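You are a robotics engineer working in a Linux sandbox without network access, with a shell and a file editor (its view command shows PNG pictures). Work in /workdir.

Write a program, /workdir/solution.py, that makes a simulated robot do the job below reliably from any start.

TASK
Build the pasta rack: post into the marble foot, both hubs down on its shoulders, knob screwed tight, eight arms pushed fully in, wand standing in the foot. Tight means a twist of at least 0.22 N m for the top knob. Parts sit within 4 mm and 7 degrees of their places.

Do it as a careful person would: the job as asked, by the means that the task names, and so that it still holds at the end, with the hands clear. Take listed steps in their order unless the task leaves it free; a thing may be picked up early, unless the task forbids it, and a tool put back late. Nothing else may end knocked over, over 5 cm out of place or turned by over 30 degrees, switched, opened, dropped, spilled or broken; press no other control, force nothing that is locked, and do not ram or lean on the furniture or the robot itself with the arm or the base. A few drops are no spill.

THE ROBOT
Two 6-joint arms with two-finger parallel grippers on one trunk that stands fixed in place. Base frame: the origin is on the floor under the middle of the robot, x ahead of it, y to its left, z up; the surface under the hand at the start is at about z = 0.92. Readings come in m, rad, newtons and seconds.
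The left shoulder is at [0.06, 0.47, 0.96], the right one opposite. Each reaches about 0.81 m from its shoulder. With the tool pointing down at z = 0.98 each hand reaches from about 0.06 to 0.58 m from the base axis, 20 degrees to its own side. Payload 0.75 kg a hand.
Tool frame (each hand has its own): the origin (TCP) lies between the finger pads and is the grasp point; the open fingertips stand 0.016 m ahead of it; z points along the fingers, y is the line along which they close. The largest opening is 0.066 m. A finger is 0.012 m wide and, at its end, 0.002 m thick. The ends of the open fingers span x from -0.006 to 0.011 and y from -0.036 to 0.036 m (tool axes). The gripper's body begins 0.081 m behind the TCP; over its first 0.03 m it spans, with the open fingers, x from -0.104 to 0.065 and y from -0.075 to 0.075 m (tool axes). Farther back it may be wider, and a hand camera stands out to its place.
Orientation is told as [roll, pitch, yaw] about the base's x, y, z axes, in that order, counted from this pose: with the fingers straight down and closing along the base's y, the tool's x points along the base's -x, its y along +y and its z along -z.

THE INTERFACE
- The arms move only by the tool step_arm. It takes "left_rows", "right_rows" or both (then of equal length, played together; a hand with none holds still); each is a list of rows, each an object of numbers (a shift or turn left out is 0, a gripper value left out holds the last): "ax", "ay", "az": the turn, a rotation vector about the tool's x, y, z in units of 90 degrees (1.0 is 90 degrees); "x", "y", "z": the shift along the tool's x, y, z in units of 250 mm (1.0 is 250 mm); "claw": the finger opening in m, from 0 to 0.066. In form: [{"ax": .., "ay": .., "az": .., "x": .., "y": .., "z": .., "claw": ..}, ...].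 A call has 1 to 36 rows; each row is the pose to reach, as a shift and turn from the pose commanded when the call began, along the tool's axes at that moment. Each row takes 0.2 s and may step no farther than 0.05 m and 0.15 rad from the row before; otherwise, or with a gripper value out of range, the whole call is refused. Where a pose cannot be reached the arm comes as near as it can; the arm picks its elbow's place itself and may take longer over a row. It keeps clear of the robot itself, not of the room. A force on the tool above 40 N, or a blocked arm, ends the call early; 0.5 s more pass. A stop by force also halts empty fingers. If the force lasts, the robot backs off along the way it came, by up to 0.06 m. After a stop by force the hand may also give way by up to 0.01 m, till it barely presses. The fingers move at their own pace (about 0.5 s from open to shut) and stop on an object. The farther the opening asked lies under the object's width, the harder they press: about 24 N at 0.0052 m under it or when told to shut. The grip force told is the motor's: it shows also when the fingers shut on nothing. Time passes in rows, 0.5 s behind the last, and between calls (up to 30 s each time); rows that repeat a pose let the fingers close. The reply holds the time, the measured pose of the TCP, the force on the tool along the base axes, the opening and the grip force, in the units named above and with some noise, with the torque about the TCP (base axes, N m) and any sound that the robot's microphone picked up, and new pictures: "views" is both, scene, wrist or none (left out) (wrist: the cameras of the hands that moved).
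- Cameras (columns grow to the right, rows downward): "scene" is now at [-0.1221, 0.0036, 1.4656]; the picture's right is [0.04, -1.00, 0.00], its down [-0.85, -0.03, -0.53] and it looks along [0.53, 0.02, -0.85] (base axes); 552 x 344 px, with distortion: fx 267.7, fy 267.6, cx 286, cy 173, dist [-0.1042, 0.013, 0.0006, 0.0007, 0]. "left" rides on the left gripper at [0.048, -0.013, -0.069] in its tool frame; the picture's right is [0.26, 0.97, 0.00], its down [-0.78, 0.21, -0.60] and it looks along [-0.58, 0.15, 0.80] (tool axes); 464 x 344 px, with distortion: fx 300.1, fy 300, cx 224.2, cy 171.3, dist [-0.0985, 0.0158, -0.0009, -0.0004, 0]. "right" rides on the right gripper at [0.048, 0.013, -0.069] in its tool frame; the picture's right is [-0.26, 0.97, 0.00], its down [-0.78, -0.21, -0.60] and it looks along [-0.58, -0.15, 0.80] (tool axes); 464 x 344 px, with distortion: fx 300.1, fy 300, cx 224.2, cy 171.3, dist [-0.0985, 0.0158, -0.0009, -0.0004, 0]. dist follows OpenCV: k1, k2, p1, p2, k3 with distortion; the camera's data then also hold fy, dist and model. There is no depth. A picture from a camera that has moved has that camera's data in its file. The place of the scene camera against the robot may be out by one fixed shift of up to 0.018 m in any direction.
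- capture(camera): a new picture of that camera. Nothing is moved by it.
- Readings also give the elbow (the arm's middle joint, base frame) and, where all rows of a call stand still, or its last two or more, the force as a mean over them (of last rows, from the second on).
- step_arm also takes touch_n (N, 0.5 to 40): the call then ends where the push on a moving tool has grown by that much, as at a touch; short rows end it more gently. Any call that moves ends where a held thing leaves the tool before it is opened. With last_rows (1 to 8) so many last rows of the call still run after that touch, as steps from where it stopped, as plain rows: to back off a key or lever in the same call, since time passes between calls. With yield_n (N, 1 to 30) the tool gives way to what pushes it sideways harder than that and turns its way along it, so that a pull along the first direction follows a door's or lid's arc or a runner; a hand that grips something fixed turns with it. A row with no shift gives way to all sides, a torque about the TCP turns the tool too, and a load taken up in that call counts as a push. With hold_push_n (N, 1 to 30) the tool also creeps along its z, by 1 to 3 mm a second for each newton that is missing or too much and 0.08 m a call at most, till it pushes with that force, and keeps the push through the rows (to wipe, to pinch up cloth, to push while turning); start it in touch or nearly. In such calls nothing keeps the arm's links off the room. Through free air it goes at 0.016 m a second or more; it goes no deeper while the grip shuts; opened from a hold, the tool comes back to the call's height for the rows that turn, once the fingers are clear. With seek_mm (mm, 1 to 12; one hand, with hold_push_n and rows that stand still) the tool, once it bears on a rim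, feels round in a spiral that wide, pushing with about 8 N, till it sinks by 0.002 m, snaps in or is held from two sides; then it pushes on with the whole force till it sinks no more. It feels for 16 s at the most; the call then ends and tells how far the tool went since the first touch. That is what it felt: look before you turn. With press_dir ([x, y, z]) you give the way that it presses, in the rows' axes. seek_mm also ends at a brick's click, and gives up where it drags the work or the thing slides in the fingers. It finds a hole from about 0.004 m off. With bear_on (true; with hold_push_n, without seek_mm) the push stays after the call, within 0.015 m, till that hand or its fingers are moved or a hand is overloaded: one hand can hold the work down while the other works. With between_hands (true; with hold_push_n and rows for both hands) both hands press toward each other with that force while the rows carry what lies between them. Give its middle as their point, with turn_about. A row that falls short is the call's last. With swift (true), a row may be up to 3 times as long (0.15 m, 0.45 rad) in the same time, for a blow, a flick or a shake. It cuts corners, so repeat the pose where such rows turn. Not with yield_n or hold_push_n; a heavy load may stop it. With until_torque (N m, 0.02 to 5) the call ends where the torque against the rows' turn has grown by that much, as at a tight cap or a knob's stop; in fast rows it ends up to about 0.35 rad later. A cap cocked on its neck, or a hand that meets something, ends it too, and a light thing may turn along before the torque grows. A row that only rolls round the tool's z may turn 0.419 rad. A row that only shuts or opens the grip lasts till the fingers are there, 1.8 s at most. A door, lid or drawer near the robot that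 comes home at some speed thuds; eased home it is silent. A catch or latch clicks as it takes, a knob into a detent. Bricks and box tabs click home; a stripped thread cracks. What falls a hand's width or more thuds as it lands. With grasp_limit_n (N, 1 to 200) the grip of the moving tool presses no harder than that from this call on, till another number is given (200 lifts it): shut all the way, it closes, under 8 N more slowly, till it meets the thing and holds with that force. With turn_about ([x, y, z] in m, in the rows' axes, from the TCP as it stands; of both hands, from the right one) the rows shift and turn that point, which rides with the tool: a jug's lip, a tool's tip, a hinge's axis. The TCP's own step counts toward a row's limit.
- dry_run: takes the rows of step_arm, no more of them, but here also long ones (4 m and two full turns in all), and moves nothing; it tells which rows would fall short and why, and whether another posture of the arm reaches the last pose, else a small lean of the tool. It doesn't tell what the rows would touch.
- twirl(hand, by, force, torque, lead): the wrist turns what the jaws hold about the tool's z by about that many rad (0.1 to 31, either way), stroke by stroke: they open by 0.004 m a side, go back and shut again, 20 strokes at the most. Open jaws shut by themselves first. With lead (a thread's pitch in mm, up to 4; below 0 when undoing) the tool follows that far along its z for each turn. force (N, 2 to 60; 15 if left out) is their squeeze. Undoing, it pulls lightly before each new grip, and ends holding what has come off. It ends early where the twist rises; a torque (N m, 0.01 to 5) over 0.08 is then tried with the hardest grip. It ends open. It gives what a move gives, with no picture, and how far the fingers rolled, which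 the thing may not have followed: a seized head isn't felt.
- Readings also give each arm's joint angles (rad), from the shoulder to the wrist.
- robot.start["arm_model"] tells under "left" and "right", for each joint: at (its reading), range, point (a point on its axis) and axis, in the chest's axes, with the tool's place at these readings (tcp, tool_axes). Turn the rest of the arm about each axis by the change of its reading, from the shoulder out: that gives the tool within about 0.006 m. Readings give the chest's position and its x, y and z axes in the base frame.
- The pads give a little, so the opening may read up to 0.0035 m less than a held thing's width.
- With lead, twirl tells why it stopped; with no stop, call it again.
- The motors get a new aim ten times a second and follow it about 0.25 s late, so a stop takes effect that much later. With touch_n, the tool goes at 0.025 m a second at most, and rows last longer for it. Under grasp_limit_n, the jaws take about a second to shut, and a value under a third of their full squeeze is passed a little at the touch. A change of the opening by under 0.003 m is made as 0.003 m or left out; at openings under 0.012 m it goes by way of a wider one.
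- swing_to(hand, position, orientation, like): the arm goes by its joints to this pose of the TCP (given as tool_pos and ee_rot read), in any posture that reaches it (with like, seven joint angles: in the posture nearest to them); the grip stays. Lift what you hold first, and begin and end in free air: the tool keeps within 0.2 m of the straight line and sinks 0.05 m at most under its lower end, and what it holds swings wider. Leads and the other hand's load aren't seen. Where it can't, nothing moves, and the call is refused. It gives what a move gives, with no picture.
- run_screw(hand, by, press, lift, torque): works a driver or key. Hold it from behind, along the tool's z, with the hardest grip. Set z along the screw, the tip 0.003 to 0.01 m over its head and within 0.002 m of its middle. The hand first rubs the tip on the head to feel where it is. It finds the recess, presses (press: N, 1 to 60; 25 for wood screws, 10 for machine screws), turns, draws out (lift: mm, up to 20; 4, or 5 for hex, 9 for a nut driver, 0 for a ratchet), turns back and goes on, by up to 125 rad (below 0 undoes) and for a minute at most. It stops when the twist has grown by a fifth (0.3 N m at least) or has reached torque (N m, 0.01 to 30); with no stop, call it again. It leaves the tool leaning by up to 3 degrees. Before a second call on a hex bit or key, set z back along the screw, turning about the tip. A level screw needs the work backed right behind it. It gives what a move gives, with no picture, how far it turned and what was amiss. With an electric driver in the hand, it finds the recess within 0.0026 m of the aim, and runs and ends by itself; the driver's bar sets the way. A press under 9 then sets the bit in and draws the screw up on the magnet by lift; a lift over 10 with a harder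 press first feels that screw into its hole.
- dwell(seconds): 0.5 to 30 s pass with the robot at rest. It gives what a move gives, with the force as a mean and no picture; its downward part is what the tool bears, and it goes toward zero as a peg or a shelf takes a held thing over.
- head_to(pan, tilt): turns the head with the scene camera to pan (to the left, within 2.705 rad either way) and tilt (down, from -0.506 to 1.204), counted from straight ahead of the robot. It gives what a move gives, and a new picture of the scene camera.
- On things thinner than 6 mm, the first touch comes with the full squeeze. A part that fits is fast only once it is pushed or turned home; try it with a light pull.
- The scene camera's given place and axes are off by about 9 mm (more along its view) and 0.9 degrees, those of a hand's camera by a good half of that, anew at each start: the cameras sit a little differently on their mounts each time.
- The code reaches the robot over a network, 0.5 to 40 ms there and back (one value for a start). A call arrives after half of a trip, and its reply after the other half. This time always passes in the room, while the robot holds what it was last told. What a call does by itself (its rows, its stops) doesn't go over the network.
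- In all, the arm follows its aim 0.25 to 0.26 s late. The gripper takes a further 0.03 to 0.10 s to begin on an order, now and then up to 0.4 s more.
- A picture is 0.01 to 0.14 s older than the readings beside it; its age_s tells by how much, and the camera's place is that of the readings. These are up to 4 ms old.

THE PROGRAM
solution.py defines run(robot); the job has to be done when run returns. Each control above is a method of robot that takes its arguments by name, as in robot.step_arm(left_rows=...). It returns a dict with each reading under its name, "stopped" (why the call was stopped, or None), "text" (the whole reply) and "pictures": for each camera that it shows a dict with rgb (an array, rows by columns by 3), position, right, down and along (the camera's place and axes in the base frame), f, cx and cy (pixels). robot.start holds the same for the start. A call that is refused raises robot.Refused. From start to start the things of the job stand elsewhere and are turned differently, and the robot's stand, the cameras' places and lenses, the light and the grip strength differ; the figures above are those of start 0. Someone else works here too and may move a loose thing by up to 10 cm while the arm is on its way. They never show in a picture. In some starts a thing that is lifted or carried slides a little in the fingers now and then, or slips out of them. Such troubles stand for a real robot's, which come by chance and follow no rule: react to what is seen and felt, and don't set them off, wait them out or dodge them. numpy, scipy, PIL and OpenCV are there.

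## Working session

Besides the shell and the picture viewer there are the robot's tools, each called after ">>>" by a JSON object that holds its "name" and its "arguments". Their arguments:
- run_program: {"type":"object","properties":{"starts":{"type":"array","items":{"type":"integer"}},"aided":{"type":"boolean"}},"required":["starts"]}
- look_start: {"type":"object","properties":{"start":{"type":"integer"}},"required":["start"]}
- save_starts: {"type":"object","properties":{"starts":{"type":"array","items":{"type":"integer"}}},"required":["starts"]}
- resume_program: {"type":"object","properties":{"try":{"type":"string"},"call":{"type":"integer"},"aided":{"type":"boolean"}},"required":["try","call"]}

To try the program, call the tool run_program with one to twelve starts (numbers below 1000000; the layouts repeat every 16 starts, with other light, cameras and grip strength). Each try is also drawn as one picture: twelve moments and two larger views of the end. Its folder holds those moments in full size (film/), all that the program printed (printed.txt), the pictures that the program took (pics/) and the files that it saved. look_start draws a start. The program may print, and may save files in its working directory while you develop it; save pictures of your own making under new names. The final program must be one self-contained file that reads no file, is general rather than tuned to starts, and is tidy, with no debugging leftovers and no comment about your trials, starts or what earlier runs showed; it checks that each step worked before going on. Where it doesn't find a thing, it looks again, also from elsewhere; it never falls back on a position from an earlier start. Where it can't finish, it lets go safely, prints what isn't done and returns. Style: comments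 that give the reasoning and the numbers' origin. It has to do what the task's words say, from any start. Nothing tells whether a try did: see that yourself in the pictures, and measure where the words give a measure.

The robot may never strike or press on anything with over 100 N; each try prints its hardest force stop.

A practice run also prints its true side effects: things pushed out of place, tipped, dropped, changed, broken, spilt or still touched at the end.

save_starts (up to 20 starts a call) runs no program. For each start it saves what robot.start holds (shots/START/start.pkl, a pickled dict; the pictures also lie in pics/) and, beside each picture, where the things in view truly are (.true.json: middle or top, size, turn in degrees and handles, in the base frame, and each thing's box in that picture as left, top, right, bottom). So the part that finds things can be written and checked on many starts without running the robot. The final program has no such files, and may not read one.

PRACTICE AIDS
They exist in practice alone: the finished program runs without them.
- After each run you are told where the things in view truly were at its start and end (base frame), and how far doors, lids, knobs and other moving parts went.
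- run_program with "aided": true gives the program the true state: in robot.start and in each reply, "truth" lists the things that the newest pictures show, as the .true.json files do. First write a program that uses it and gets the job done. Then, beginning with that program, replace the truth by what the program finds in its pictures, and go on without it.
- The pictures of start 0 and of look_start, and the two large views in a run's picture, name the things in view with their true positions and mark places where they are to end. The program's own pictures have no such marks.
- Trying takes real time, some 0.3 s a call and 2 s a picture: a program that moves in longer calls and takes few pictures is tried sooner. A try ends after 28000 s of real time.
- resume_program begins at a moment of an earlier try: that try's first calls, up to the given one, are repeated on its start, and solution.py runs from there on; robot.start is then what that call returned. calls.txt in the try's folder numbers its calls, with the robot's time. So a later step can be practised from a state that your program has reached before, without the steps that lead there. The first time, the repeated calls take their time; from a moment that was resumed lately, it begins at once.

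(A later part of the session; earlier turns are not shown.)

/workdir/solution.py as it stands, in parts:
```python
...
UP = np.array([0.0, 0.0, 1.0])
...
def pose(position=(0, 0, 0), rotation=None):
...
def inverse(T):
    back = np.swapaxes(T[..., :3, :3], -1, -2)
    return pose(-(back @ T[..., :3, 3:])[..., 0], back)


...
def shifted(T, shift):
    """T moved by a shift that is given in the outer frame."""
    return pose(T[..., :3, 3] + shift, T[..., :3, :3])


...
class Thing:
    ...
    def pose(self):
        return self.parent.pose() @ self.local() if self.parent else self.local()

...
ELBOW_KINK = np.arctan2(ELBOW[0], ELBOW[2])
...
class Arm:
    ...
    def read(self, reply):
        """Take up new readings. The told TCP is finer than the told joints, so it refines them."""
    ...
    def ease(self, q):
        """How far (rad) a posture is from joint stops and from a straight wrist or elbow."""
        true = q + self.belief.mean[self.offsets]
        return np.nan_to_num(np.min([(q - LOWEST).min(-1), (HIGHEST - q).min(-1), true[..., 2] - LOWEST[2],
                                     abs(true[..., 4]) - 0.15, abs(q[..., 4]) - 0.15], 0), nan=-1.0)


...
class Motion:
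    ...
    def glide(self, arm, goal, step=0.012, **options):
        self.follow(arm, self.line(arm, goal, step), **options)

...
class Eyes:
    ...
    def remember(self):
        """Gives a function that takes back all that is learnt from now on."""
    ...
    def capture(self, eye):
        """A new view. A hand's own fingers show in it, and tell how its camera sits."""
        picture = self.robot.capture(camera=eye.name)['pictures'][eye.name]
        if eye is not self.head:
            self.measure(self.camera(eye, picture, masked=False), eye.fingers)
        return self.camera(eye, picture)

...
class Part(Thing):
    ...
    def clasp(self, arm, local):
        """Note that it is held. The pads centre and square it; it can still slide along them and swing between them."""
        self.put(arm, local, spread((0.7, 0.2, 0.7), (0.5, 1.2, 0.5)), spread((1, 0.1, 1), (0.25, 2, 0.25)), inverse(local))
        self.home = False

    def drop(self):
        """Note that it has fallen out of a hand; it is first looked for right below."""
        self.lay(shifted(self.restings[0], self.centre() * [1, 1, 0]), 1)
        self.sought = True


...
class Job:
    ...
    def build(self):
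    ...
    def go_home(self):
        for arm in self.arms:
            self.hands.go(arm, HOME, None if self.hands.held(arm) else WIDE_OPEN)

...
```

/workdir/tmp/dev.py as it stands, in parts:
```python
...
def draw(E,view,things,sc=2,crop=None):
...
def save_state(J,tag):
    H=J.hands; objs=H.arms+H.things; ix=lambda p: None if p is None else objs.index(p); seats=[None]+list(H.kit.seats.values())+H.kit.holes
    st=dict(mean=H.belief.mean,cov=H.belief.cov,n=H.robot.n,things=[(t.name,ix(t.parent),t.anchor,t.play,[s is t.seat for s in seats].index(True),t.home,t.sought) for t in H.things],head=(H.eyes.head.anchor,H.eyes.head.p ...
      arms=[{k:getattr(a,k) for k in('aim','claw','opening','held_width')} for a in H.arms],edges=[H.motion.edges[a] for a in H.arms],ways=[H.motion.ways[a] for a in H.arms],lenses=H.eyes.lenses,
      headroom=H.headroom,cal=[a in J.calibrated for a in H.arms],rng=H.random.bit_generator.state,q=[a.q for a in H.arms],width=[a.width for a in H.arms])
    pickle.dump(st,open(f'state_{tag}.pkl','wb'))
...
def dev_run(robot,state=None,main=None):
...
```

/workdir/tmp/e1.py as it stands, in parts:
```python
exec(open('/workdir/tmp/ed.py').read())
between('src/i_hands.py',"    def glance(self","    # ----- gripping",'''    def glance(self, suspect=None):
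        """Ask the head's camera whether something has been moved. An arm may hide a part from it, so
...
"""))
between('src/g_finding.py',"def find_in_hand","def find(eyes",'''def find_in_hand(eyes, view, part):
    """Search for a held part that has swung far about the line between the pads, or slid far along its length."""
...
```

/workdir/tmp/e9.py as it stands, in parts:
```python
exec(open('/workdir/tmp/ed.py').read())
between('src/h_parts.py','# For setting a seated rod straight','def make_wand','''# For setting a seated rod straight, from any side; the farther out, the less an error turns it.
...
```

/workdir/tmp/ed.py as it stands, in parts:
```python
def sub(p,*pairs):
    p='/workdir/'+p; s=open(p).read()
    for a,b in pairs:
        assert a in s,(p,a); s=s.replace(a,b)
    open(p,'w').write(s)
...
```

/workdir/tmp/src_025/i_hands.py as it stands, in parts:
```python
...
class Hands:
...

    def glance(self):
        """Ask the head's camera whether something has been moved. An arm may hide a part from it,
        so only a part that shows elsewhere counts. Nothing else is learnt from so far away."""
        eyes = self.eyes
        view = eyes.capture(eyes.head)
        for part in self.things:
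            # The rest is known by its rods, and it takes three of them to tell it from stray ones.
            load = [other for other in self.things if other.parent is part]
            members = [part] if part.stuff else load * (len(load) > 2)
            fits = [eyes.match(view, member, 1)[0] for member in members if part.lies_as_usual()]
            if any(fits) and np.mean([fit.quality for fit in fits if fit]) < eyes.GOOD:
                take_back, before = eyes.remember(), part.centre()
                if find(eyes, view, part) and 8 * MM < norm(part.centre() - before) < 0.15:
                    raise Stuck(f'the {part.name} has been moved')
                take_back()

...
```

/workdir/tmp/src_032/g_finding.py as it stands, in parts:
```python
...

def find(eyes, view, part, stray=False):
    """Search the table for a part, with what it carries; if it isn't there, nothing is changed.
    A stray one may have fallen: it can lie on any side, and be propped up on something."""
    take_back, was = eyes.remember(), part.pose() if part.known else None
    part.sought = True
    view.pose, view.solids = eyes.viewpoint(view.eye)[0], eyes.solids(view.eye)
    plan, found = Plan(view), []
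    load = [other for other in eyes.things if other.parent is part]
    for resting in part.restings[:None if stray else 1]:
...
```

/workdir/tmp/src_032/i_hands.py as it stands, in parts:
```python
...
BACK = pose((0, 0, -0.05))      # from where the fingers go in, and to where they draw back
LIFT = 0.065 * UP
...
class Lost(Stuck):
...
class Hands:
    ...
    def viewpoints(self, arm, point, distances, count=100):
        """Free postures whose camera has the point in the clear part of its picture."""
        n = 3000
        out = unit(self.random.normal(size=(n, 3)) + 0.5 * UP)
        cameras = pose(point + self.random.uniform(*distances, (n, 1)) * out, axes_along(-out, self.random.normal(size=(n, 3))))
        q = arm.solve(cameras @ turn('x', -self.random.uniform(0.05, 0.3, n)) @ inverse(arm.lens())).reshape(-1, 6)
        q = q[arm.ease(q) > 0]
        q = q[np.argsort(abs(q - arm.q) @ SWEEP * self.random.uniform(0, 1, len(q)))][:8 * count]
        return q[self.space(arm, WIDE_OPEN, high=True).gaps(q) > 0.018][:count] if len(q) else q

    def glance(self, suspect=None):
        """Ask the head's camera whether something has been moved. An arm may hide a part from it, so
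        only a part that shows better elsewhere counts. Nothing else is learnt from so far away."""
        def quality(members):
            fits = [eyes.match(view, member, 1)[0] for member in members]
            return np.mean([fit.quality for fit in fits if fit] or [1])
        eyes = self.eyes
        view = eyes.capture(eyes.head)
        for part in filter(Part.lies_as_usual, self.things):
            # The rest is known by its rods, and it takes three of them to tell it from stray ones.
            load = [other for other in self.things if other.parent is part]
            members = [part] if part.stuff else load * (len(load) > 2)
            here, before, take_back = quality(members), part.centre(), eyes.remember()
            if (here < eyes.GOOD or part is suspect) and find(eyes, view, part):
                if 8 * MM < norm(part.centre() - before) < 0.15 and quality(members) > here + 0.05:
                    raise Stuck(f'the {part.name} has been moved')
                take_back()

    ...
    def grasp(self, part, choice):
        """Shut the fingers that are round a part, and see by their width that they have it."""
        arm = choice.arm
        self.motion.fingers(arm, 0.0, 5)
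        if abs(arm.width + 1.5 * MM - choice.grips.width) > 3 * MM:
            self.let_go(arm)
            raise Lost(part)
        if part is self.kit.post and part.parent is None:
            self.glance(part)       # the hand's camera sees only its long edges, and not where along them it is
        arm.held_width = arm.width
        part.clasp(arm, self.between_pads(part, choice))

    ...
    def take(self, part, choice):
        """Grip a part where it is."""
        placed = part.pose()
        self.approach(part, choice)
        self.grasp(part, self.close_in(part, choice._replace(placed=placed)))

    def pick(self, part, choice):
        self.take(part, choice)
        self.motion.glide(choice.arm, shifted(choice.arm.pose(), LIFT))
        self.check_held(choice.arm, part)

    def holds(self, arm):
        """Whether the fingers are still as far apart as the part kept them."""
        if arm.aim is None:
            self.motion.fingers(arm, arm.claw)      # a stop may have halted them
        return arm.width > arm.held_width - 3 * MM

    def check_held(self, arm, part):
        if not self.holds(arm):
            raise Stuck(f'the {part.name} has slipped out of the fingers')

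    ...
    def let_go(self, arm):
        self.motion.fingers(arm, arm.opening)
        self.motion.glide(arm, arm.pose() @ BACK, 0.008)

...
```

```bash
cd /workdir && python3 - <<'E'
exec(open('tmp/ed.py').read())
sub('src/g_finding.py',("def find(eyes, view, part, stray=False):",'''def hangs_as_gripped(eyes, view, part):
    """Whether a long part shows in the hand as it was meant to be gripped. Its long edges fit as well
    if it has been moved along its length, by up to 10 cm, so all such places are tried against it."""
    take_back, arm, local, found = eyes.remember(), part.parent, part.local(), []
    for slide in np.linspace(-0.1, 0.1, 21):
        part.clasp(arm, local @ pose(slide * UP))
        fit = eyes.match(view, part, 2)[0]
        if fit:
            found.append((fit.merit, fit.quality > eyes.GOOD and abs(slide + fit.twist[2]) < 0.012))
    take_back()
    return max(found, default=(0, False))[1]


def find(eyes, view, part, stray=False):'''))
sub('src/i_hands.py',
("    def glance(self, suspect=None):","    def glance(self):"),
("            if (here < eyes.GOOD or part is suspect) and find(eyes, view, part):","            if here < eyes.GOOD and find(eyes, view, part):"),
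("""        if part is self.kit.post and part.parent is None:
            self.glance(part)       # the hand's camera sees only its long edges, and not where along them it is
""",""),
("""        self.take(part, choice)
        self.motion.glide(choice.arm, shifted(choice.arm.pose(), LIFT))
        self.check_held(choice.arm, part)
""","""        self.take(part, choice)
        arm, low = choice.arm, choice.arm.pose()
        self.motion.glide(arm, shifted(low, LIFT))
        self.check_held(arm, part)
        # The hand's camera doesn't see where along the post it is. Gripped near an end, the post
        # swings down and would sweep the table; so it is laid back unless the head's camera sees it hang right.
        if part is self.kit.post and not hangs_as_gripped(self.eyes, self.eyes.capture(self.eyes.head), part):
            self.motion.glide(arm, low, 0.005, hold=1, learn=0)
            part.drop()
            self.let_go(arm)
            raise Lost(part)
"""),
("""        q = q[arm.ease(q) > 0]
""","""        # Near a straight elbow the joints' friction reads as a large force, which would stop the arm.
        q = q[(arm.ease(q) > 0) & (q[:, 2] > ELBOW_KINK + 0.3)]
"""))
E
cat > tmp/slide.py <<'E'
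def run(robot):
    def main(R,J):
        H=J.hands; rng=np.random.default_rng(int(abs(robot.start['right_tool_pos'][1])*1e4))
        todo=[rng.choice([-1,1])*rng.uniform(0.02,0.05), rng.choice([-1,1])*rng.uniform(0.05,0.075), rng.uniform(-0.095,-0.075), 0]
        rng.shuffle(todo[:3]); now=[0]
        oc=Hands.close_in
        def close_in(s,part,choice):
            if part is s.kit.post and part.parent is None:
                now[0]=todo.pop(0) if todo else 0
                grip=inverse(choice.placed)@choice.tool
                # keep the fingers on the thick stretch
                z=grip[2,3]; now[0]=float(np.clip(z+now[0],0.036,0.21)-z)
                if now[0]: s.motion.glide(choice.arm,part.pose()@pose(now[0]*UP)@grip@BACK)
                part.anchor=part.anchor@pose(now[0]*UP)
            return oc(s,part,choice)
        Hands.close_in=close_in
        oh=hangs_as_gripped
        def hang(eyes,view,part):
            om=Eyes.match; rows=[]
            def match(s,v,t,k=0,g=None):
                r=om(s,v,t,k,g); rows.append(r[0]); return r
            Eyes.match=match
            t=time.process_time()
            try: r=oh(eyes,view,part)
            finally: Eyes.match=om
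            m=np.array([f.merit if f else -99 for f in rows]); b=m.argmax(); f=rows[b]; far=m[abs(np.arange(21)-10)>2].max()
            print(f'slide {-now[0]*1e3:+.0f} -> {r}: best {(b-10)*10+f.twist[2]*1e3:+.0f} m{f.merit:.0f} q{f.quality:.2f} n{f.count}; near0 m{m[9:12].max():.0f}; far m{far:.0f}; {time.process_time()-t:.1f}c')
            save_state(J,f'hang{R.n:04d}'); cv2.imwrite(f'hang_{R.n:04d}.jpg',draw(eyes,view,[part],2))
            return r
        globals()['hangs_as_gripped']=hang
        of=Job.fit
        class Done(Exception): pass
        def fit(s,part,seat):
            if part is not s.kit.post: raise Done
            return of(s,part,seat)
        Job.fit=fit
        try: J.build()
        except Done: J.go_home()
    dev_run(robot,main=main)
E
python3 build.py slide && python3 -c "import ast;ast.parse(open('solution.py').read())"
```

```text
(no output)
```

>>> {"name": "run_program", "arguments": {"starts": [80,81,82,83,84,85,86,87,89,92,93,106], "aided": true}}

```text
start 80: the program ran to its end; ended at 427 s after 180 calls; force stops 0; side effects: none; picture: runs/035_start80/film.png
truly, at the start (base frame, m): marble foot middle [0.381, 0.0, 0.937], turned 16.0 degrees; rack post middle [0.311, 0.324, 0.933], turned 93.0 degrees; pale hub middle [0.433, 0.272, 0.935], turned 66.0 degrees; dark hub middle [0.415, 0.155, 0.935], turned -67.0 degrees; rack arm middle [0.354, -0.142, 0.941], turned 12.0 degrees; rack arm middle [0.36, -0.175, 0.941], turned 12.0 degrees; rack arm middle [0.367, -0.207, 0.941], turned 12.0 degrees; rack arm middle [0.373, -0.239, 0.941], turned 12.0 degrees; rack arm middle [0.38, -0.272, 0.941], turned 12.0 degrees; rack arm middle [0.387, -0.304, 0.941], turned 12.0 degrees; rack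 arm middle [0.393, -0.336, 0.941], turned 12.0 degrees; rack arm middle [0.4, -0.369, 0.941], turned 12.0 degrees; red wand middle [0.399, -0.402, 0.941], turned -78.0 degrees; top knob middle [0.378, 0.397, 0.939], turned 126.0 degrees; notched rest middle [0.38, -0.273, 0.93], turned -78.0 degrees; water jug middle [0.62, -0.32, 1.0], turned -90.0 degrees
truly, at the end (base frame, m): marble foot middle [0.381, 0.0, 0.937], turned 16.0 degrees; rack post middle [0.381, 0.0, 1.091], turned 106.0 degrees; pale hub middle [0.433, 0.272, 0.935], turned 66.0 degrees; dark hub middle [0.415, 0.155, 0.935], turned -67.0 degrees; rack arm middle [0.354, -0.142, 0.941], turned 12.0 degrees; rack arm middle [0.36, -0.175, 0.941], turned 12.0 degrees; rack arm middle [0.367, -0.207, 0.941], turned 12.0 degrees; rack arm middle [0.373, -0.239, 0.941], turned 12.0 degrees; rack arm middle [0.38, -0.272, 0.941], turned 12.0 degrees; rack arm middle [0.387, -0.304, 0.941], turned 12.0 degrees; rack arm middle [0.393, -0.336, 0.941], turned 12.0 degrees; rack arm middle [0.4, -0.369, 0.941], turned 12.0 degrees; red wand middle [0.399, -0.402, 0.941], turned -78.0 degrees; top knob middle [0.378, 0.397, 0.939], turned 126.0 degrees; notched rest middle [0.38, -0.273, 0.93], turned -78.0 degrees; tumbler middle [0.58, -0.46, 0.968], turned 176.0 degrees
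truly, parts that move: kitchen scale tare button slides from 0 (shut) to 2 (open) mm: -0 at the start, -0 to -0 on the way, -0 at the end; nutcracker lever turns from -4 (shut) to 100 (open) degrees: 100 at the start, 100 to 100 on the way, 100 at the end
slide +44 -> False: best +45 m37 q0.81 n79; near0 m15; far m37; 2.9c
Setback: the post is not where it was.
slide +67 -> False: best +68 m36 q0.78 n81; near0 m12; far m36; 2.5c
Setback: the post is not where it was.
slide +85 -> False: best +86 m49 q0.80 n106; near0 m10; far m49; 3.3c
Setback: the post is not where it was.
slide -0 -> True: best +1 m43 q0.80 n92; near0 m43; far m25; 2.7c
calls 180 pictures 46 sim 427s cpu 66s wall 561s

start 81: the program ran to its end; ended at 209 s after 82 calls; force stops 0; side effects: none; picture: runs/035_start81/film.png
truly, at the start (base frame, m): marble foot middle [0.426, -0.01, 0.937], turned 66.0 degrees; rack post middle [0.329, 0.286, 0.933], turned 88.0 degrees; pale hub middle [0.415, 0.229, 0.935], turned 22.0 degrees; dark hub middle [0.429, 0.347, 0.935], turned 53.0 degrees; rack arm middle [0.386, -0.184, 0.941], turned -2.0 degrees; rack arm middle [0.384, -0.217, 0.941], turned -2.0 degrees; rack arm middle [0.383, -0.25, 0.941], turned -2.0 degrees; rack arm middle [0.382, -0.283, 0.941], turned -2.0 degrees; rack arm middle [0.381, -0.316, 0.941], turned -2.0 degrees; rack arm middle [0.379, -0.349, 0.941], turned -2.0 degrees; rack arm middle [0.378, -0.382, 0.941], turned -2.0 degrees; rack arm middle [0.377, -0.415, 0.941], turned -2.0 degrees; red wand middle [0.368, -0.447, 0.941], turned -92.0 degrees; top knob middle [0.487, 0.132, 0.939], turned -75.0 degrees; notched rest middle [0.381, -0.317, 0.93], turned -92.0 degrees; water jug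 middle [0.62, -0.32, 1.0], turned -90.0 degrees
truly, at the end (base frame, m): marble foot middle [0.426, -0.01, 0.937], turned 66.0 degrees; rack post middle [0.328, 0.287, 0.933], turned 89.0 degrees; pale hub middle [0.415, 0.229, 0.935], turned 22.0 degrees; dark hub middle [0.429, 0.347, 0.935], turned 53.0 degrees; rack arm middle [0.386, -0.184, 0.941], turned -2.0 degrees; rack arm middle [0.384, -0.217, 0.941], turned -2.0 degrees; rack arm middle [0.383, -0.25, 0.941], turned -2.0 degrees; rack arm middle [0.382, -0.283, 0.941], turned -2.0 degrees; rack arm middle [0.381, -0.316, 0.941], turned -2.0 degrees; rack arm middle [0.379, -0.349, 0.941], turned -2.0 degrees; rack arm middle [0.378, -0.382, 0.941], turned -2.0 degrees; rack arm middle [0.377, -0.415, 0.941], turned -2.0 degrees; red wand middle [0.368, -0.447, 0.941], turned -92.0 degrees; top knob middle [0.487, 0.132, 0.939], turned -75.0 degrees; notched rest middle [0.381, -0.317, 0.93], turned -92.0 degrees; tumbler middle [0.58, -0.46, 0.968], turned 176.0 degrees
truly, parts that move: kitchen scale tare button slides from 0 (shut) to 2 (open) mm: -0 at the start, -0 to -0 on the way, -0 at the end
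slide -44 -> False: best -43 m31 q0.82 n63; near0 m11; far m31; 2.6c
Setback: the post is not where it was.
Setback: neither hand can take the post.
Setback: neither hand can take the post.
Setback: neither hand can take the post.
Setback: neither hand can take the post.
Setback: neither hand can take the post.
Setback: neither hand can take the post.
Setback: neither hand can take the post.
Setback: neither hand can take the post.
Setback: neither hand can take the post.
Setback: neither hand can take the post.
Setback: neither hand can take the post.
calls 82 pictures 18 sim 209s cpu 28s wall 288s

start 82: the program ran to its end; ended at 404 s after 170 calls; force stops 0; side effects: none; picture: runs/035_start82/film.png
truly, at the start (base frame, m): marble foot middle [0.43, -0.031, 0.937], turned -97.0 degrees; rack post middle [0.34, 0.305, 0.933], turned 91.0 degrees; pale hub middle [0.534, 0.288, 0.935], turned 118.0 degrees; dark hub middle [0.453, 0.123, 0.935], turned -26.0 degrees; rack arm middle [0.44, -0.158, 0.941], turned 5.0 degrees; rack arm middle [0.443, -0.191, 0.941], turned 5.0 degrees; rack arm middle [0.445, -0.224, 0.941], turned 5.0 degrees; rack arm middle [0.448, -0.257, 0.941], turned 5.0 degrees; rack arm middle [0.451, -0.29, 0.941], turned 5.0 degrees; rack arm middle [0.453, -0.323, 0.941], turned 5.0 degrees; rack arm middle [0.456, -0.356, 0.941], turned 5.0 degrees; rack arm middle [0.459, -0.388, 0.941], turned 5.0 degrees; red wand middle [0.454, -0.422, 0.941], turned -85.0 degrees; top knob middle [0.4, 0.45, 0.939], turned -165.0 degrees; notched rest middle [0.451, -0.291, 0.93], turned -85.0 degrees; water jug middle [0.67, -0.32, 1.0], turned -90.0 degrees
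truly, at the end (base frame, m): marble foot middle [0.43, -0.031, 0.937], turned -97.0 degrees; rack post middle [0.429, -0.031, 1.091], turned 83.0 degrees; pale hub middle [0.534, 0.288, 0.935], turned 118.0 degrees; dark hub middle [0.453, 0.123, 0.935], turned -26.0 degrees; rack arm middle [0.44, -0.158, 0.941], turned 5.0 degrees; rack arm middle [0.443, -0.191, 0.941], turned 5.0 degrees; rack arm middle [0.445, -0.224, 0.941], turned 5.0 degrees; rack arm middle [0.448, -0.257, 0.941], turned 5.0 degrees; rack arm middle [0.451, -0.29, 0.941], turned 5.0 degrees; rack arm middle [0.453, -0.323, 0.941], turned 5.0 degrees; rack arm middle [0.456, -0.356, 0.941], turned 5.0 degrees; rack arm middle [0.459, -0.388, 0.941], turned 5.0 degrees; red wand middle [0.454, -0.422, 0.941], turned -85.0 degrees; top knob middle [0.4, 0.45, 0.939], turned -165.0 degrees; notched rest middle [0.451, -0.291, 0.93], turned -85.0 degrees; teapot middle [0.21, -0.83, 0.979], turned 180.0 degrees
truly, parts that move: kitchen scale tare button slides from 0 (shut) to 2 (open) mm: -0 at the start, -0 to -0 on the way, -0 at the end
slide +47 -> False: best +48 m32 q0.77 n74; near0 m16; far m32; 2.9c
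Setback: the post is not where it was.
slide -72 -> False: best -72 m38 q0.86 n72; near0 m9; far m38; 2.3c
Setback: the post is not where it was.
slide +80 -> False: best +80 m46 q0.79 n100; near0 m14; far m46; 3.1c
Setback: the post is not where it was.
slide -0 -> True: best +3 m42 q0.80 n88; near0 m42; far m19; 3.0c
calls 170 pictures 43 sim 404s cpu 62s wall 549s

start 83: the program ran to its end; ended at 270 s after 108 calls; force stops 0; side effects: none; picture: runs/035_start83/film.png
truly, at the start (base frame, m): marble foot middle [0.398, -0.013, 0.937], turned 94.0 degrees; rack post middle [0.297, 0.311, 0.933], turned 93.0 degrees; pale hub middle [0.384, 0.218, 0.935], turned -87.0 degrees; dark hub middle [0.488, 0.145, 0.935], turned -85.0 degrees; rack arm middle [0.327, -0.145, 0.941], turned 14.0 degrees; rack arm middle [0.335, -0.177, 0.941], turned 14.0 degrees; rack arm middle [0.343, -0.209, 0.941], turned 14.0 degrees; rack arm middle [0.351, -0.241, 0.941], turned 14.0 degrees; rack arm middle [0.358, -0.273, 0.941], turned 14.0 degrees; rack arm middle [0.366, -0.305, 0.941], turned 14.0 degrees; rack arm middle [0.374, -0.337, 0.941], turned 14.0 degrees; rack arm middle [0.382, -0.369, 0.941], turned 14.0 degrees; red wand middle [0.383, -0.403, 0.941], turned -76.0 degrees; top knob middle [0.407, 0.318, 0.939], turned -77.0 degrees; notched rest middle [0.359, -0.274, 0.93], turned -76.0 degrees; water jug middle [0.62, -0.32, 1.0], turned -90.0 degrees
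truly, at the end (base frame, m): marble foot middle [0.398, -0.013, 0.937], turned 94.0 degrees; rack post middle [0.296, 0.309, 0.933], turned 91.0 degrees; pale hub middle [0.384, 0.218, 0.935], turned -87.0 degrees; dark hub middle [0.488, 0.145, 0.935], turned -85.0 degrees; rack arm middle [0.327, -0.145, 0.941], turned 14.0 degrees; rack arm middle [0.335, -0.177, 0.941], turned 14.0 degrees; rack arm middle [0.343, -0.209, 0.941], turned 14.0 degrees; rack arm middle [0.351, -0.241, 0.941], turned 14.0 degrees; rack arm middle [0.358, -0.273, 0.941], turned 14.0 degrees; rack arm middle [0.366, -0.305, 0.941], turned 14.0 degrees; rack arm middle [0.374, -0.337, 0.941], turned 14.0 degrees; rack arm middle [0.382, -0.369, 0.941], turned 14.0 degrees; red wand middle [0.383, -0.403, 0.941], turned -76.0 degrees; top knob middle [0.407, 0.318, 0.939], turned -77.0 degrees; notched rest middle [0.359, -0.274, 0.93], turned -76.0 degrees; tumbler middle [0.58, -0.46, 0.968], turned 176.0 degrees
truly, parts that move: kitchen scale tare button slides from 0 (shut) to 2 (open) mm: -0 at the start, -0 to -0 on the way, -0 at the end
slide +26 -> False: best +26 m13 q0.56 n59; near0 m6; far m13; 2.5c
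Setback: the post is not where it was.
slide +61 -> False: best +56 m21 q0.63 n70; near0 m7; far m21; 2.5c
Setback: the post is not where it was.
Setback: neither hand can take the post.
Setback: neither hand can take the post.
Setback: neither hand can take the post.
Setback: neither hand can take the post.
Setback: neither hand can take the post.
Setback: neither hand can take the post.
Setback: neither hand can take the post.
Setback: neither hand can take the post.
Setback: neither hand can take the post.
Setback: neither hand can take the post.
calls 108 pictures 25 sim 270s cpu 40s wall 360s

start 84: the program ran to its end; ended at 415 s after 179 calls; force stops 0; side effects: none; picture: runs/035_start84/film.png
truly, at the start (base frame, m): marble foot middle [0.379, 0.002, 0.937], turned 97.0 degrees; rack post middle [0.319, 0.319, 0.933], turned 85.0 degrees; pale hub middle [0.486, 0.302, 0.935], turned 163.0 degrees; dark hub middle [0.482, 0.173, 0.935], turned -100.0 degrees; rack arm middle [0.38, -0.155, 0.941], turned 7.0 degrees; rack arm middle [0.384, -0.187, 0.941], turned 7.0 degrees; rack arm middle [0.388, -0.22, 0.941], turned 7.0 degrees; rack arm middle [0.392, -0.253, 0.941], turned 7.0 degrees; rack arm middle [0.396, -0.286, 0.941], turned 7.0 degrees; rack arm middle [0.4, -0.318, 0.941], turned 7.0 degrees; rack arm middle [0.405, -0.351, 0.941], turned 7.0 degrees; rack arm middle [0.409, -0.384, 0.941], turned 7.0 degrees; red wand middle [0.406, -0.418, 0.941], turned -83.0 degrees; top knob middle [0.43, 0.398, 0.939], turned -128.0 degrees; notched rest middle [0.396, -0.287, 0.93], turned -83.0 degrees; water jug middle [0.62, -0.32, 1.0], turned -90.0 degrees
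truly, at the end (base frame, m): marble foot middle [0.379, 0.002, 0.937], turned 97.0 degrees; rack post middle [0.38, 0.002, 1.091], turned 98.0 degrees; pale hub middle [0.486, 0.302, 0.935], turned 163.0 degrees; dark hub middle [0.482, 0.173, 0.935], turned -100.0 degrees; rack arm middle [0.38, -0.155, 0.941], turned 7.0 degrees; rack arm middle [0.384, -0.187, 0.941], turned 7.0 degrees; rack arm middle [0.388, -0.22, 0.941], turned 7.0 degrees; rack arm middle [0.392, -0.253, 0.941], turned 7.0 degrees; rack arm middle [0.396, -0.286, 0.941], turned 7.0 degrees; rack arm middle [0.4, -0.318, 0.941], turned 7.0 degrees; rack arm middle [0.405, -0.351, 0.941], turned 7.0 degrees; rack arm middle [0.409, -0.384, 0.941], turned 7.0 degrees; red wand middle [0.406, -0.418, 0.941], turned -83.0 degrees; top knob middle [0.43, 0.398, 0.939], turned -128.0 degrees; notched rest middle [0.396, -0.287, 0.93], turned -83.0 degrees; tumbler middle [0.58, -0.46, 0.968], turned 176.0 degrees
truly, parts that move: kitchen scale tare button slides from 0 (shut) to 2 (open) mm: -0 at the start, -0 to -0 on the way, -0 at the end; peninsula top drawer slides from 0 (shut) to 395 (open) mm: 0 at the start, 0 to 0 on the way, 0 at the end
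slide -22 -> False: best -17 m25 q0.72 n66; near0 m24; far m25; 2.7c
Setback: the post is not where it was.
slide -69 -> False: best -69 m31 q0.72 n80; near0 m11; far m31; 2.1c
Setback: the post is not where it was.
slide +83 -> False: best +86 m33 q0.74 n82; near0 m7; far m33; 2.8c
Setback: the post is not where it was.
slide -0 -> True: best +3 m28 q0.66 n84; near0 m28; far m16; 3.0c
calls 179 pictures 44 sim 415s cpu 61s wall 558s

start 85: the program ran to its end; ended at 378 s after 177 calls; force stops 0; side effects: none; picture: runs/035_start85/film.png
truly, at the start (base frame, m): marble foot middle [0.403, 0.007, 0.937], turned -155.0 degrees; rack post middle [0.289, 0.315, 0.933], turned 88.0 degrees; pale hub middle [0.473, 0.335, 0.935], turned 13.0 degrees; dark hub middle [0.383, 0.193, 0.935], turned 69.0 degrees; rack arm middle [0.419, -0.201, 0.941], turned -5.0 degrees; rack arm middle [0.416, -0.234, 0.941], turned -5.0 degrees; rack arm middle [0.413, -0.267, 0.941], turned -5.0 degrees; rack arm middle [0.41, -0.3, 0.941], turned -5.0 degrees; rack arm middle [0.407, -0.333, 0.941], turned -5.0 degrees; rack arm middle [0.404, -0.366, 0.941], turned -5.0 degrees; rack arm middle [0.402, -0.398, 0.941], turned -5.0 degrees; rack arm middle [0.399, -0.431, 0.941], turned -5.0 degrees; red wand middle [0.388, -0.463, 0.941], turned -95.0 degrees; top knob middle [0.476, 0.436, 0.939], turned -114.0 degrees; notched rest middle [0.407, -0.334, 0.93], turned -95.0 degrees; water jug middle [0.62, -0.32, 1.0], turned -90.0 degrees
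truly, at the end (base frame, m): marble foot middle [0.403, 0.007, 0.937], turned -155.0 degrees; rack post middle [0.403, 0.007, 1.091], turned 116.0 degrees; pale hub middle [0.473, 0.335, 0.935], turned 13.0 degrees; dark hub middle [0.383, 0.193, 0.935], turned 69.0 degrees; rack arm middle [0.419, -0.201, 0.941], turned -5.0 degrees; rack arm middle [0.416, -0.234, 0.941], turned -5.0 degrees; rack arm middle [0.413, -0.267, 0.941], turned -5.0 degrees; rack arm middle [0.41, -0.3, 0.941], turned -5.0 degrees; rack arm middle [0.407, -0.333, 0.941], turned -5.0 degrees; rack arm middle [0.404, -0.366, 0.941], turned -5.0 degrees; rack arm middle [0.402, -0.398, 0.941], turned -5.0 degrees; rack arm middle [0.399, -0.431, 0.941], turned -5.0 degrees; red wand middle [0.388, -0.463, 0.941], turned -95.0 degrees; top knob middle [0.476, 0.436, 0.939], turned -114.0 degrees; notched rest middle [0.407, -0.334, 0.93], turned -95.0 degrees; tumbler middle [0.58, -0.46, 0.968], turned 176.0 degrees
truly, parts that move: kitchen scale tare button slides from 0 (shut) to 2 (open) mm: -0 at the start, -0 to -0 on the way, -0 at the end
slide +20 -> False: best +22 m43 q0.80 n93; near0 m36; far m39; 2.9c
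Setback: the post is not where it was.
slide -62 -> False: best -60 m36 q0.82 n77; near0 m11; far m36; 2.3c
Setback: the post is not where it was.
slide +87 -> False: best +88 m43 q0.76 n100; near0 m2; far m43; 2.8c
Setback: the post is not where it was.
slide -0 -> True: best +1 m31 q0.80 n66; near0 m31; far m17; 2.9c
calls 177 pictures 43 sim 378s cpu 62s wall 540s

start 86: the program ran to its end; ended at 425 s after 174 calls; force stops 0; side effects: none; picture: runs/035_start86/film.png
truly, at the start (base frame, m): marble foot middle [0.42, 0.0, 0.937], turned 86.0 degrees; rack post middle [0.3, 0.23, 0.933], turned 91.0 degrees; pale hub middle [0.432, 0.473, 0.935], turned 110.0 degrees; dark hub middle [0.394, 0.289, 0.935], turned -40.0 degrees; rack arm middle [0.392, -0.179, 0.941], turned 1.0 degrees; rack arm middle [0.393, -0.212, 0.941], turned 1.0 degrees; rack arm middle [0.394, -0.245, 0.941], turned 1.0 degrees; rack arm middle [0.395, -0.278, 0.941], turned 1.0 degrees; rack arm middle [0.395, -0.311, 0.941], turned 1.0 degrees; rack arm middle [0.396, -0.344, 0.941], turned 1.0 degrees; rack arm middle [0.397, -0.377, 0.941], turned 1.0 degrees; rack arm middle [0.397, -0.41, 0.941], turned 1.0 degrees; red wand middle [0.391, -0.443, 0.941], turned -89.0 degrees; top knob middle [0.459, 0.386, 0.939], turned 163.0 degrees; notched rest middle [0.395, -0.312, 0.93], turned -89.0 degrees; water jug middle [0.62, -0.32, 1.0], turned -90.0 degrees
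truly, at the end (base frame, m): marble foot middle [0.42, 0.0, 0.937], turned 86.0 degrees; rack post middle [0.42, 0.0, 1.091], turned 175.0 degrees; pale hub middle [0.432, 0.473, 0.935], turned 110.0 degrees; dark hub middle [0.394, 0.289, 0.935], turned -40.0 degrees; rack arm middle [0.392, -0.179, 0.941], turned 1.0 degrees; rack arm middle [0.393, -0.212, 0.941], turned 1.0 degrees; rack arm middle [0.394, -0.245, 0.941], turned 1.0 degrees; rack arm middle [0.395, -0.278, 0.941], turned 1.0 degrees; rack arm middle [0.395, -0.311, 0.941], turned 1.0 degrees; rack arm middle [0.396, -0.344, 0.941], turned 1.0 degrees; rack arm middle [0.397, -0.377, 0.941], turned 1.0 degrees; rack arm middle [0.397, -0.41, 0.941], turned 1.0 degrees; red wand middle [0.391, -0.443, 0.941], turned -89.0 degrees; top knob middle [0.459, 0.386, 0.939], turned 163.0 degrees; notched rest middle [0.395, -0.312, 0.93], turned -89.0 degrees; tumbler middle [0.58, -0.46, 0.968], turned 176.0 degrees
truly, parts that move: kitchen scale tare button slides from 0 (shut) to 2 (open) mm: -0 at the start, -0 to -0 on the way, -0 at the end
slide +24 -> False: best +24 m21 q0.64 n71; near0 m11; far m21; 2.6c
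Setback: the post is not where it was.
slide -61 -> False: best -60 m26 q0.66 n80; near0 m12; far m26; 2.4c
Setback: the post is not where it was.
slide +85 -> False: best +85 m27 q0.65 n86; near0 m7; far m27; 2.4c
Setback: the post is not where it was.
slide -0 -> True: best -1 m25 q0.72 n64; near0 m25; far m14; 2.3c
calls 174 pictures 43 sim 425s cpu 60s wall 571s

start 87: the program ran to its end; ended at 386 s after 166 calls; force stops 0; side effects: none; picture: runs/035_start87/film.png
truly, at the start (base frame, m): marble foot middle [0.366, -0.008, 0.937], turned 102.0 degrees; rack post middle [0.297, 0.309, 0.933], turned 88.0 degrees; pale hub middle [0.387, 0.202, 0.935], turned -54.0 degrees; dark hub middle [0.491, 0.185, 0.935], turned -177.0 degrees; rack arm middle [0.386, -0.183, 0.941], turned -10.0 degrees; rack arm middle [0.381, -0.216, 0.941], turned -10.0 degrees; rack arm middle [0.375, -0.249, 0.941], turned -10.0 degrees; rack arm middle [0.37, -0.281, 0.941], turned -10.0 degrees; rack arm middle [0.364, -0.314, 0.941], turned -10.0 degrees; rack arm middle [0.359, -0.346, 0.941], turned -10.0 degrees; rack arm middle [0.353, -0.379, 0.941], turned -10.0 degrees; rack arm middle [0.348, -0.411, 0.941], turned -10.0 degrees; red wand middle [0.335, -0.442, 0.941], turned -100.0 degrees; top knob middle [0.494, 0.308, 0.939], turned -174.0 degrees; notched rest middle [0.364, -0.315, 0.93], turned -100.0 degrees; water jug middle [0.62, -0.32, 1.0], turned -90.0 degrees
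truly, at the end (base frame, m): marble foot middle [0.366, -0.008, 0.937], turned 102.0 degrees; rack post middle [0.366, -0.008, 1.091], turned 102.0 degrees; pale hub middle [0.387, 0.202, 0.935], turned -54.0 degrees; dark hub middle [0.491, 0.185, 0.935], turned -177.0 degrees; rack arm middle [0.386, -0.183, 0.941], turned -10.0 degrees; rack arm middle [0.381, -0.216, 0.941], turned -10.0 degrees; rack arm middle [0.375, -0.249, 0.941], turned -10.0 degrees; rack arm middle [0.37, -0.281, 0.941], turned -10.0 degrees; rack arm middle [0.364, -0.314, 0.941], turned -10.0 degrees; rack arm middle [0.359, -0.346, 0.941], turned -10.0 degrees; rack arm middle [0.353, -0.379, 0.941], turned -10.0 degrees; rack arm middle [0.348, -0.411, 0.941], turned -10.0 degrees; red wand middle [0.335, -0.442, 0.941], turned -100.0 degrees; top knob middle [0.494, 0.308, 0.939], turned -174.0 degrees; notched rest middle [0.364, -0.315, 0.93], turned -100.0 degrees; tumbler middle [0.58, -0.46, 0.968], turned 176.0 degrees
truly, parts that move: kitchen scale tare button slides from 0 (shut) to 2 (open) mm: -0 at the start, -0 to -0 on the way, -0 at the end
slide -46 -> False: best -45 m31 q0.84 n63; near0 m20; far m31; 2.7c
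Setback: the post is not where it was.
slide +74 -> False: best +78 m32 q0.78 n73; near0 m7; far m32; 2.9c
Setback: the post is not where it was.
slide +89 -> False: best +93 m46 q0.80 n101; near0 m6; far m46; 2.6c
Setback: the post is not where it was.
slide -0 -> True: best +2 m46 q0.80 n100; near0 m46; far m26; 2.9c
calls 166 pictures 44 sim 386s cpu 63s wall 543s

start 89: the program ran to its end; ended at 186 s after 79 calls; force stops 0; side effects: none; picture: runs/035_start89/film.png
truly, at the start (base frame, m): marble foot middle [0.415, -0.002, 0.937], turned -157.0 degrees; rack post middle [0.296, 0.293, 0.933], turned 94.0 degrees; pale hub middle [0.471, 0.302, 0.935], turned 33.0 degrees; dark hub middle [0.39, 0.179, 0.935], turned 103.0 degrees; rack arm middle [0.363, -0.167, 0.941], turned -3.0 degrees; rack arm middle [0.361, -0.2, 0.941], turned -3.0 degrees; rack arm middle [0.359, -0.233, 0.941], turned -3.0 degrees; rack arm middle [0.358, -0.266, 0.941], turned -3.0 degrees; rack arm middle [0.356, -0.299, 0.941], turned -3.0 degrees; rack arm middle [0.354, -0.332, 0.941], turned -3.0 degrees; rack arm middle [0.352, -0.364, 0.941], turned -3.0 degrees; rack arm middle [0.35, -0.397, 0.941], turned -3.0 degrees; red wand middle [0.341, -0.43, 0.941], turned -93.0 degrees; top knob middle [0.401, 0.41, 0.939], turned 114.0 degrees; notched rest middle [0.356, -0.3, 0.93], turned -93.0 degrees; water jug middle [0.62, -0.32, 1.0], turned -90.0 degrees
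truly, at the end (base frame, m): marble foot middle [0.415, -0.002, 0.937], turned -157.0 degrees; rack post middle [0.297, 0.293, 0.933], turned 93.0 degrees; pale hub middle [0.471, 0.302, 0.935], turned 33.0 degrees; dark hub middle [0.39, 0.179, 0.935], turned 103.0 degrees; rack arm middle [0.363, -0.167, 0.941], turned -3.0 degrees; rack arm middle [0.361, -0.2, 0.941], turned -3.0 degrees; rack arm middle [0.359, -0.233, 0.941], turned -3.0 degrees; rack arm middle [0.358, -0.266, 0.941], turned -3.0 degrees; rack arm middle [0.356, -0.299, 0.941], turned -3.0 degrees; rack arm middle [0.354, -0.332, 0.941], turned -3.0 degrees; rack arm middle [0.352, -0.364, 0.941], turned -3.0 degrees; rack arm middle [0.35, -0.397, 0.941], turned -3.0 degrees; red wand middle [0.341, -0.43, 0.941], turned -93.0 degrees; top knob middle [0.401, 0.41, 0.939], turned 114.0 degrees; notched rest middle [0.356, -0.3, 0.93], turned -93.0 degrees; tumbler middle [0.58, -0.46, 0.968], turned 176.0 degrees
truly, parts that move: kitchen scale tare button slides from 0 (shut) to 2 (open) mm: -0 at the start, -0 to -0 on the way, -0 at the end
slide +45 -> False: best +46 m47 q0.78 n106; near0 m20; far m47; 3.0c
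Setback: the post is not where it was.
Setback: neither hand can take the post.
Setback: neither hand can take the post.
Setback: neither hand can take the post.
Setback: neither hand can take the post.
Setback: neither hand can take the post.
Setback: neither hand can take the post.
Setback: neither hand can take the post.
Setback: neither hand can take the post.
Setback: neither hand can take the post.
Setback: neither hand can take the post.
Setback: neither hand can take the post.
calls 79 pictures 18 sim 186s cpu 28s wall 250s

start 92: the program ran to its end; ended at 433 s after 171 calls; force stops 0; side effects: none; picture: runs/035_start92/film.png
truly, at the start (base frame, m): marble foot middle [0.463, -0.023, 0.937], turned 82.0 degrees; rack post middle [0.364, 0.267, 0.933], turned 83.0 degrees; pale hub middle [0.527, 0.442, 0.935], turned 54.0 degrees; dark hub middle [0.458, 0.308, 0.935], turned 95.0 degrees; rack arm middle [0.421, -0.219, 0.941], turned 2.0 degrees; rack arm middle [0.422, -0.252, 0.941], turned 2.0 degrees; rack arm middle [0.424, -0.285, 0.941], turned 2.0 degrees; rack arm middle [0.425, -0.318, 0.941], turned 2.0 degrees; rack arm middle [0.427, -0.351, 0.941], turned 2.0 degrees; rack arm middle [0.428, -0.384, 0.941], turned 2.0 degrees; rack arm middle [0.429, -0.417, 0.941], turned 2.0 degrees; rack arm middle [0.431, -0.45, 0.941], turned 2.0 degrees; red wand middle [0.425, -0.483, 0.941], turned -88.0 degrees; top knob middle [0.45, 0.133, 0.939], turned 82.0 degrees; notched rest middle [0.427, -0.352, 0.93], turned -88.0 degrees; orange half middle [0.65, -0.16, 0.951], turned -168.0 degrees
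truly, at the end (base frame, m): marble foot middle [0.463, -0.023, 0.937], turned 82.0 degrees; rack post middle [0.463, -0.024, 1.091], turned 82.0 degrees; pale hub middle [0.527, 0.442, 0.935], turned 54.0 degrees; dark hub middle [0.458, 0.308, 0.935], turned 95.0 degrees; rack arm middle [0.421, -0.219, 0.941], turned 2.0 degrees; rack arm middle [0.422, -0.252, 0.941], turned 2.0 degrees; rack arm middle [0.424, -0.285, 0.941], turned 2.0 degrees; rack arm middle [0.425, -0.318, 0.941], turned 2.0 degrees; rack arm middle [0.427, -0.351, 0.941], turned 2.0 degrees; rack arm middle [0.428, -0.384, 0.941], turned 2.0 degrees; rack arm middle [0.429, -0.417, 0.941], turned 2.0 degrees; rack arm middle [0.431, -0.45, 0.941], turned 2.0 degrees; red wand middle [0.425, -0.483, 0.941], turned -88.0 degrees; top knob middle [0.45, 0.133, 0.939], turned 82.0 degrees; notched rest middle [0.427, -0.352, 0.93], turned -88.0 degrees; tumbler middle [0.63, -0.51, 0.968], turned 176.0 degrees
truly, parts that move: kitchen scale tare button slides from 0 (shut) to 2 (open) mm: -0 at the start, -0 to -0 on the way, -0 at the end; peninsula top drawer slides from 0 (shut) to 395 (open) mm: 0 at the start, 0 to 0 on the way, 0 at the end
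slide +46 -> False: best +49 m25 q0.74 n63; near0 m8; far m25; 2.8c
Setback: the post is not where it was.
slide -52 -> False: best -49 m39 q0.81 n82; near0 m12; far m39; 3.1c
Setback: the post is not where it was.
slide +71 -> False: best +74 m31 q0.74 n83; near0 m7; far m31; 2.7c
Setback: the post is not where it was.
slide -0 -> True: best +1 m30 q0.75 n71; near0 m30; far m14; 2.8c
calls 171 pictures 46 sim 433s cpu 64s wall 599s

start 93: the program ran to its end; ended at 424 s after 178 calls; force stops 0; side effects: none; picture: runs/035_start93/film.png
truly, at the start (base frame, m): marble foot middle [0.374, -0.008, 0.937], turned 50.0 degrees; rack post middle [0.31, 0.296, 0.933], turned 91.0 degrees; pale hub middle [0.472, 0.341, 0.935], turned -56.0 degrees; dark hub middle [0.472, 0.198, 0.935], turned 172.0 degrees; rack arm middle [0.337, -0.189, 0.941], turned 2.0 degrees; rack arm middle [0.338, -0.222, 0.941], turned 2.0 degrees; rack arm middle [0.339, -0.254, 0.941], turned 2.0 degrees; rack arm middle [0.34, -0.287, 0.941], turned 2.0 degrees; rack arm middle [0.341, -0.32, 0.941], turned 2.0 degrees; rack arm middle [0.342, -0.353, 0.941], turned 2.0 degrees; rack arm middle [0.343, -0.386, 0.941], turned 2.0 degrees; rack arm middle [0.345, -0.419, 0.941], turned 2.0 degrees; red wand middle [0.338, -0.453, 0.941], turned -88.0 degrees; top knob middle [0.619, 0.459, 0.939], turned -32.0 degrees; notched rest middle [0.341, -0.322, 0.93], turned -88.0 degrees; water jug middle [0.62, -0.32, 1.0], turned -90.0 degrees
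truly, at the end (base frame, m): marble foot middle [0.374, -0.008, 0.937], turned 50.0 degrees; rack post middle [0.374, -0.008, 1.091], turned 140.0 degrees; pale hub middle [0.472, 0.341, 0.935], turned -56.0 degrees; dark hub middle [0.472, 0.198, 0.935], turned 172.0 degrees; rack arm middle [0.337, -0.189, 0.941], turned 2.0 degrees; rack arm middle [0.338, -0.222, 0.941], turned 2.0 degrees; rack arm middle [0.339, -0.254, 0.941], turned 2.0 degrees; rack arm middle [0.34, -0.287, 0.941], turned 2.0 degrees; rack arm middle [0.341, -0.32, 0.941], turned 2.0 degrees; rack arm middle [0.342, -0.353, 0.941], turned 2.0 degrees; rack arm middle [0.343, -0.386, 0.941], turned 2.0 degrees; rack arm middle [0.345, -0.419, 0.941], turned 2.0 degrees; red wand middle [0.338, -0.453, 0.941], turned -88.0 degrees; top knob middle [0.619, 0.459, 0.939], turned -32.0 degrees; notched rest middle [0.341, -0.322, 0.93], turned -88.0 degrees; tumbler middle [0.58, -0.46, 0.968], turned 176.0 degrees
truly, parts that move: kitchen scale tare button slides from 0 (shut) to 2 (open) mm: -0 at the start, -0 to -0 on the way, -0 at the end
slide -27 -> False: best -26 m42 q0.81 n90; near0 m21; far m42; 3.1c
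Setback: the post is not where it was.
slide -54 -> False: best -53 m28 q0.80 n62; near0 m11; far m28; 2.4c
Setback: the post is not where it was.
slide +76 -> False: best +76 m42 q0.76 n100; near0 m8; far m42; 3.1c
Setback: the post is not where it was.
slide -0 -> True: best +2 m29 q0.82 n61; near0 m29; far m20; 2.3c
calls 178 pictures 44 sim 424s cpu 63s wall 583s

start 106: the program ran to its end; ended at 479 s after 198 calls; force stops 0; side effects: none; picture: runs/035_start106/film.png
truly, at the start (base frame, m): marble foot middle [0.434, -0.027, 0.937], turned 2.0 degrees; rack post middle [0.312, 0.305, 0.933], turned 96.0 degrees; pale hub middle [0.44, 0.281, 0.935], turned 150.0 degrees; dark hub middle [0.422, 0.17, 0.935], turned 117.0 degrees; rack arm middle [0.439, -0.198, 0.941], turned -13.0 degrees; rack arm middle [0.432, -0.23, 0.941], turned -13.0 degrees; rack arm middle [0.424, -0.262, 0.941], turned -13.0 degrees; rack arm middle [0.417, -0.294, 0.941], turned -13.0 degrees; rack arm middle [0.409, -0.326, 0.941], turned -13.0 degrees; rack arm middle [0.402, -0.358, 0.941], turned -13.0 degrees; rack arm middle [0.394, -0.391, 0.941], turned -13.0 degrees; rack arm middle [0.387, -0.423, 0.941], turned -13.0 degrees; red wand middle [0.372, -0.453, 0.941], turned -103.0 degrees; top knob middle [0.496, 0.42, 0.939], turned 4.0 degrees; notched rest middle [0.409, -0.327, 0.93], turned -103.0 degrees; water jug middle [0.62, -0.32, 1.0], turned -90.0 degrees
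truly, at the end (base frame, m): marble foot middle [0.434, -0.027, 0.937], turned 2.0 degrees; rack post middle [0.434, -0.027, 1.091], turned -177.0 degrees; pale hub middle [0.44, 0.281, 0.935], turned 150.0 degrees; dark hub middle [0.422, 0.17, 0.935], turned 117.0 degrees; rack arm middle [0.439, -0.198, 0.941], turned -13.0 degrees; rack arm middle [0.432, -0.23, 0.941], turned -13.0 degrees; rack arm middle [0.424, -0.262, 0.941], turned -13.0 degrees; rack arm middle [0.417, -0.294, 0.941], turned -13.0 degrees; rack arm middle [0.409, -0.326, 0.941], turned -13.0 degrees; rack arm middle [0.402, -0.358, 0.941], turned -13.0 degrees; rack arm middle [0.394, -0.391, 0.941], turned -13.0 degrees; rack arm middle [0.387, -0.423, 0.941], turned -13.0 degrees; red wand middle [0.372, -0.453, 0.941], turned -103.0 degrees; top knob middle [0.496, 0.42, 0.939], turned 4.0 degrees; notched rest middle [0.409, -0.327, 0.93], turned -103.0 degrees; tumbler middle [0.58, -0.46, 0.968], turned 176.0 degrees
truly, parts that move: nutcracker lever turns from -4 (shut) to 100 (open) degrees: 100 at the start, 100 to 100 on the way, 100 at the end; kitchen scale tare button slides from 0 (shut) to 2 (open) mm: -0 at the start, -0 to -0 on the way, -0 at the end
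slide -22 -> False: best -22 m30 q0.74 n73; near0 m25; far m26; 2.7c
Setback: the post is not where it was.
slide +56 -> False: best +55 m41 q0.75 n98; near0 m11; far m41; 2.7c
Setback: the post is not where it was.
slide +80 -> False: best +80 m45 q0.75 n107; near0 m8; far m45; 2.8c
Setback: the post is not where it was.
Setback: the post is not where it was.
slide -0 -> True: best +2 m30 q0.77 n69; near0 m30; far m16; 2.9c
calls 198 pictures 51 sim 479s cpu 74s wall 679s
```

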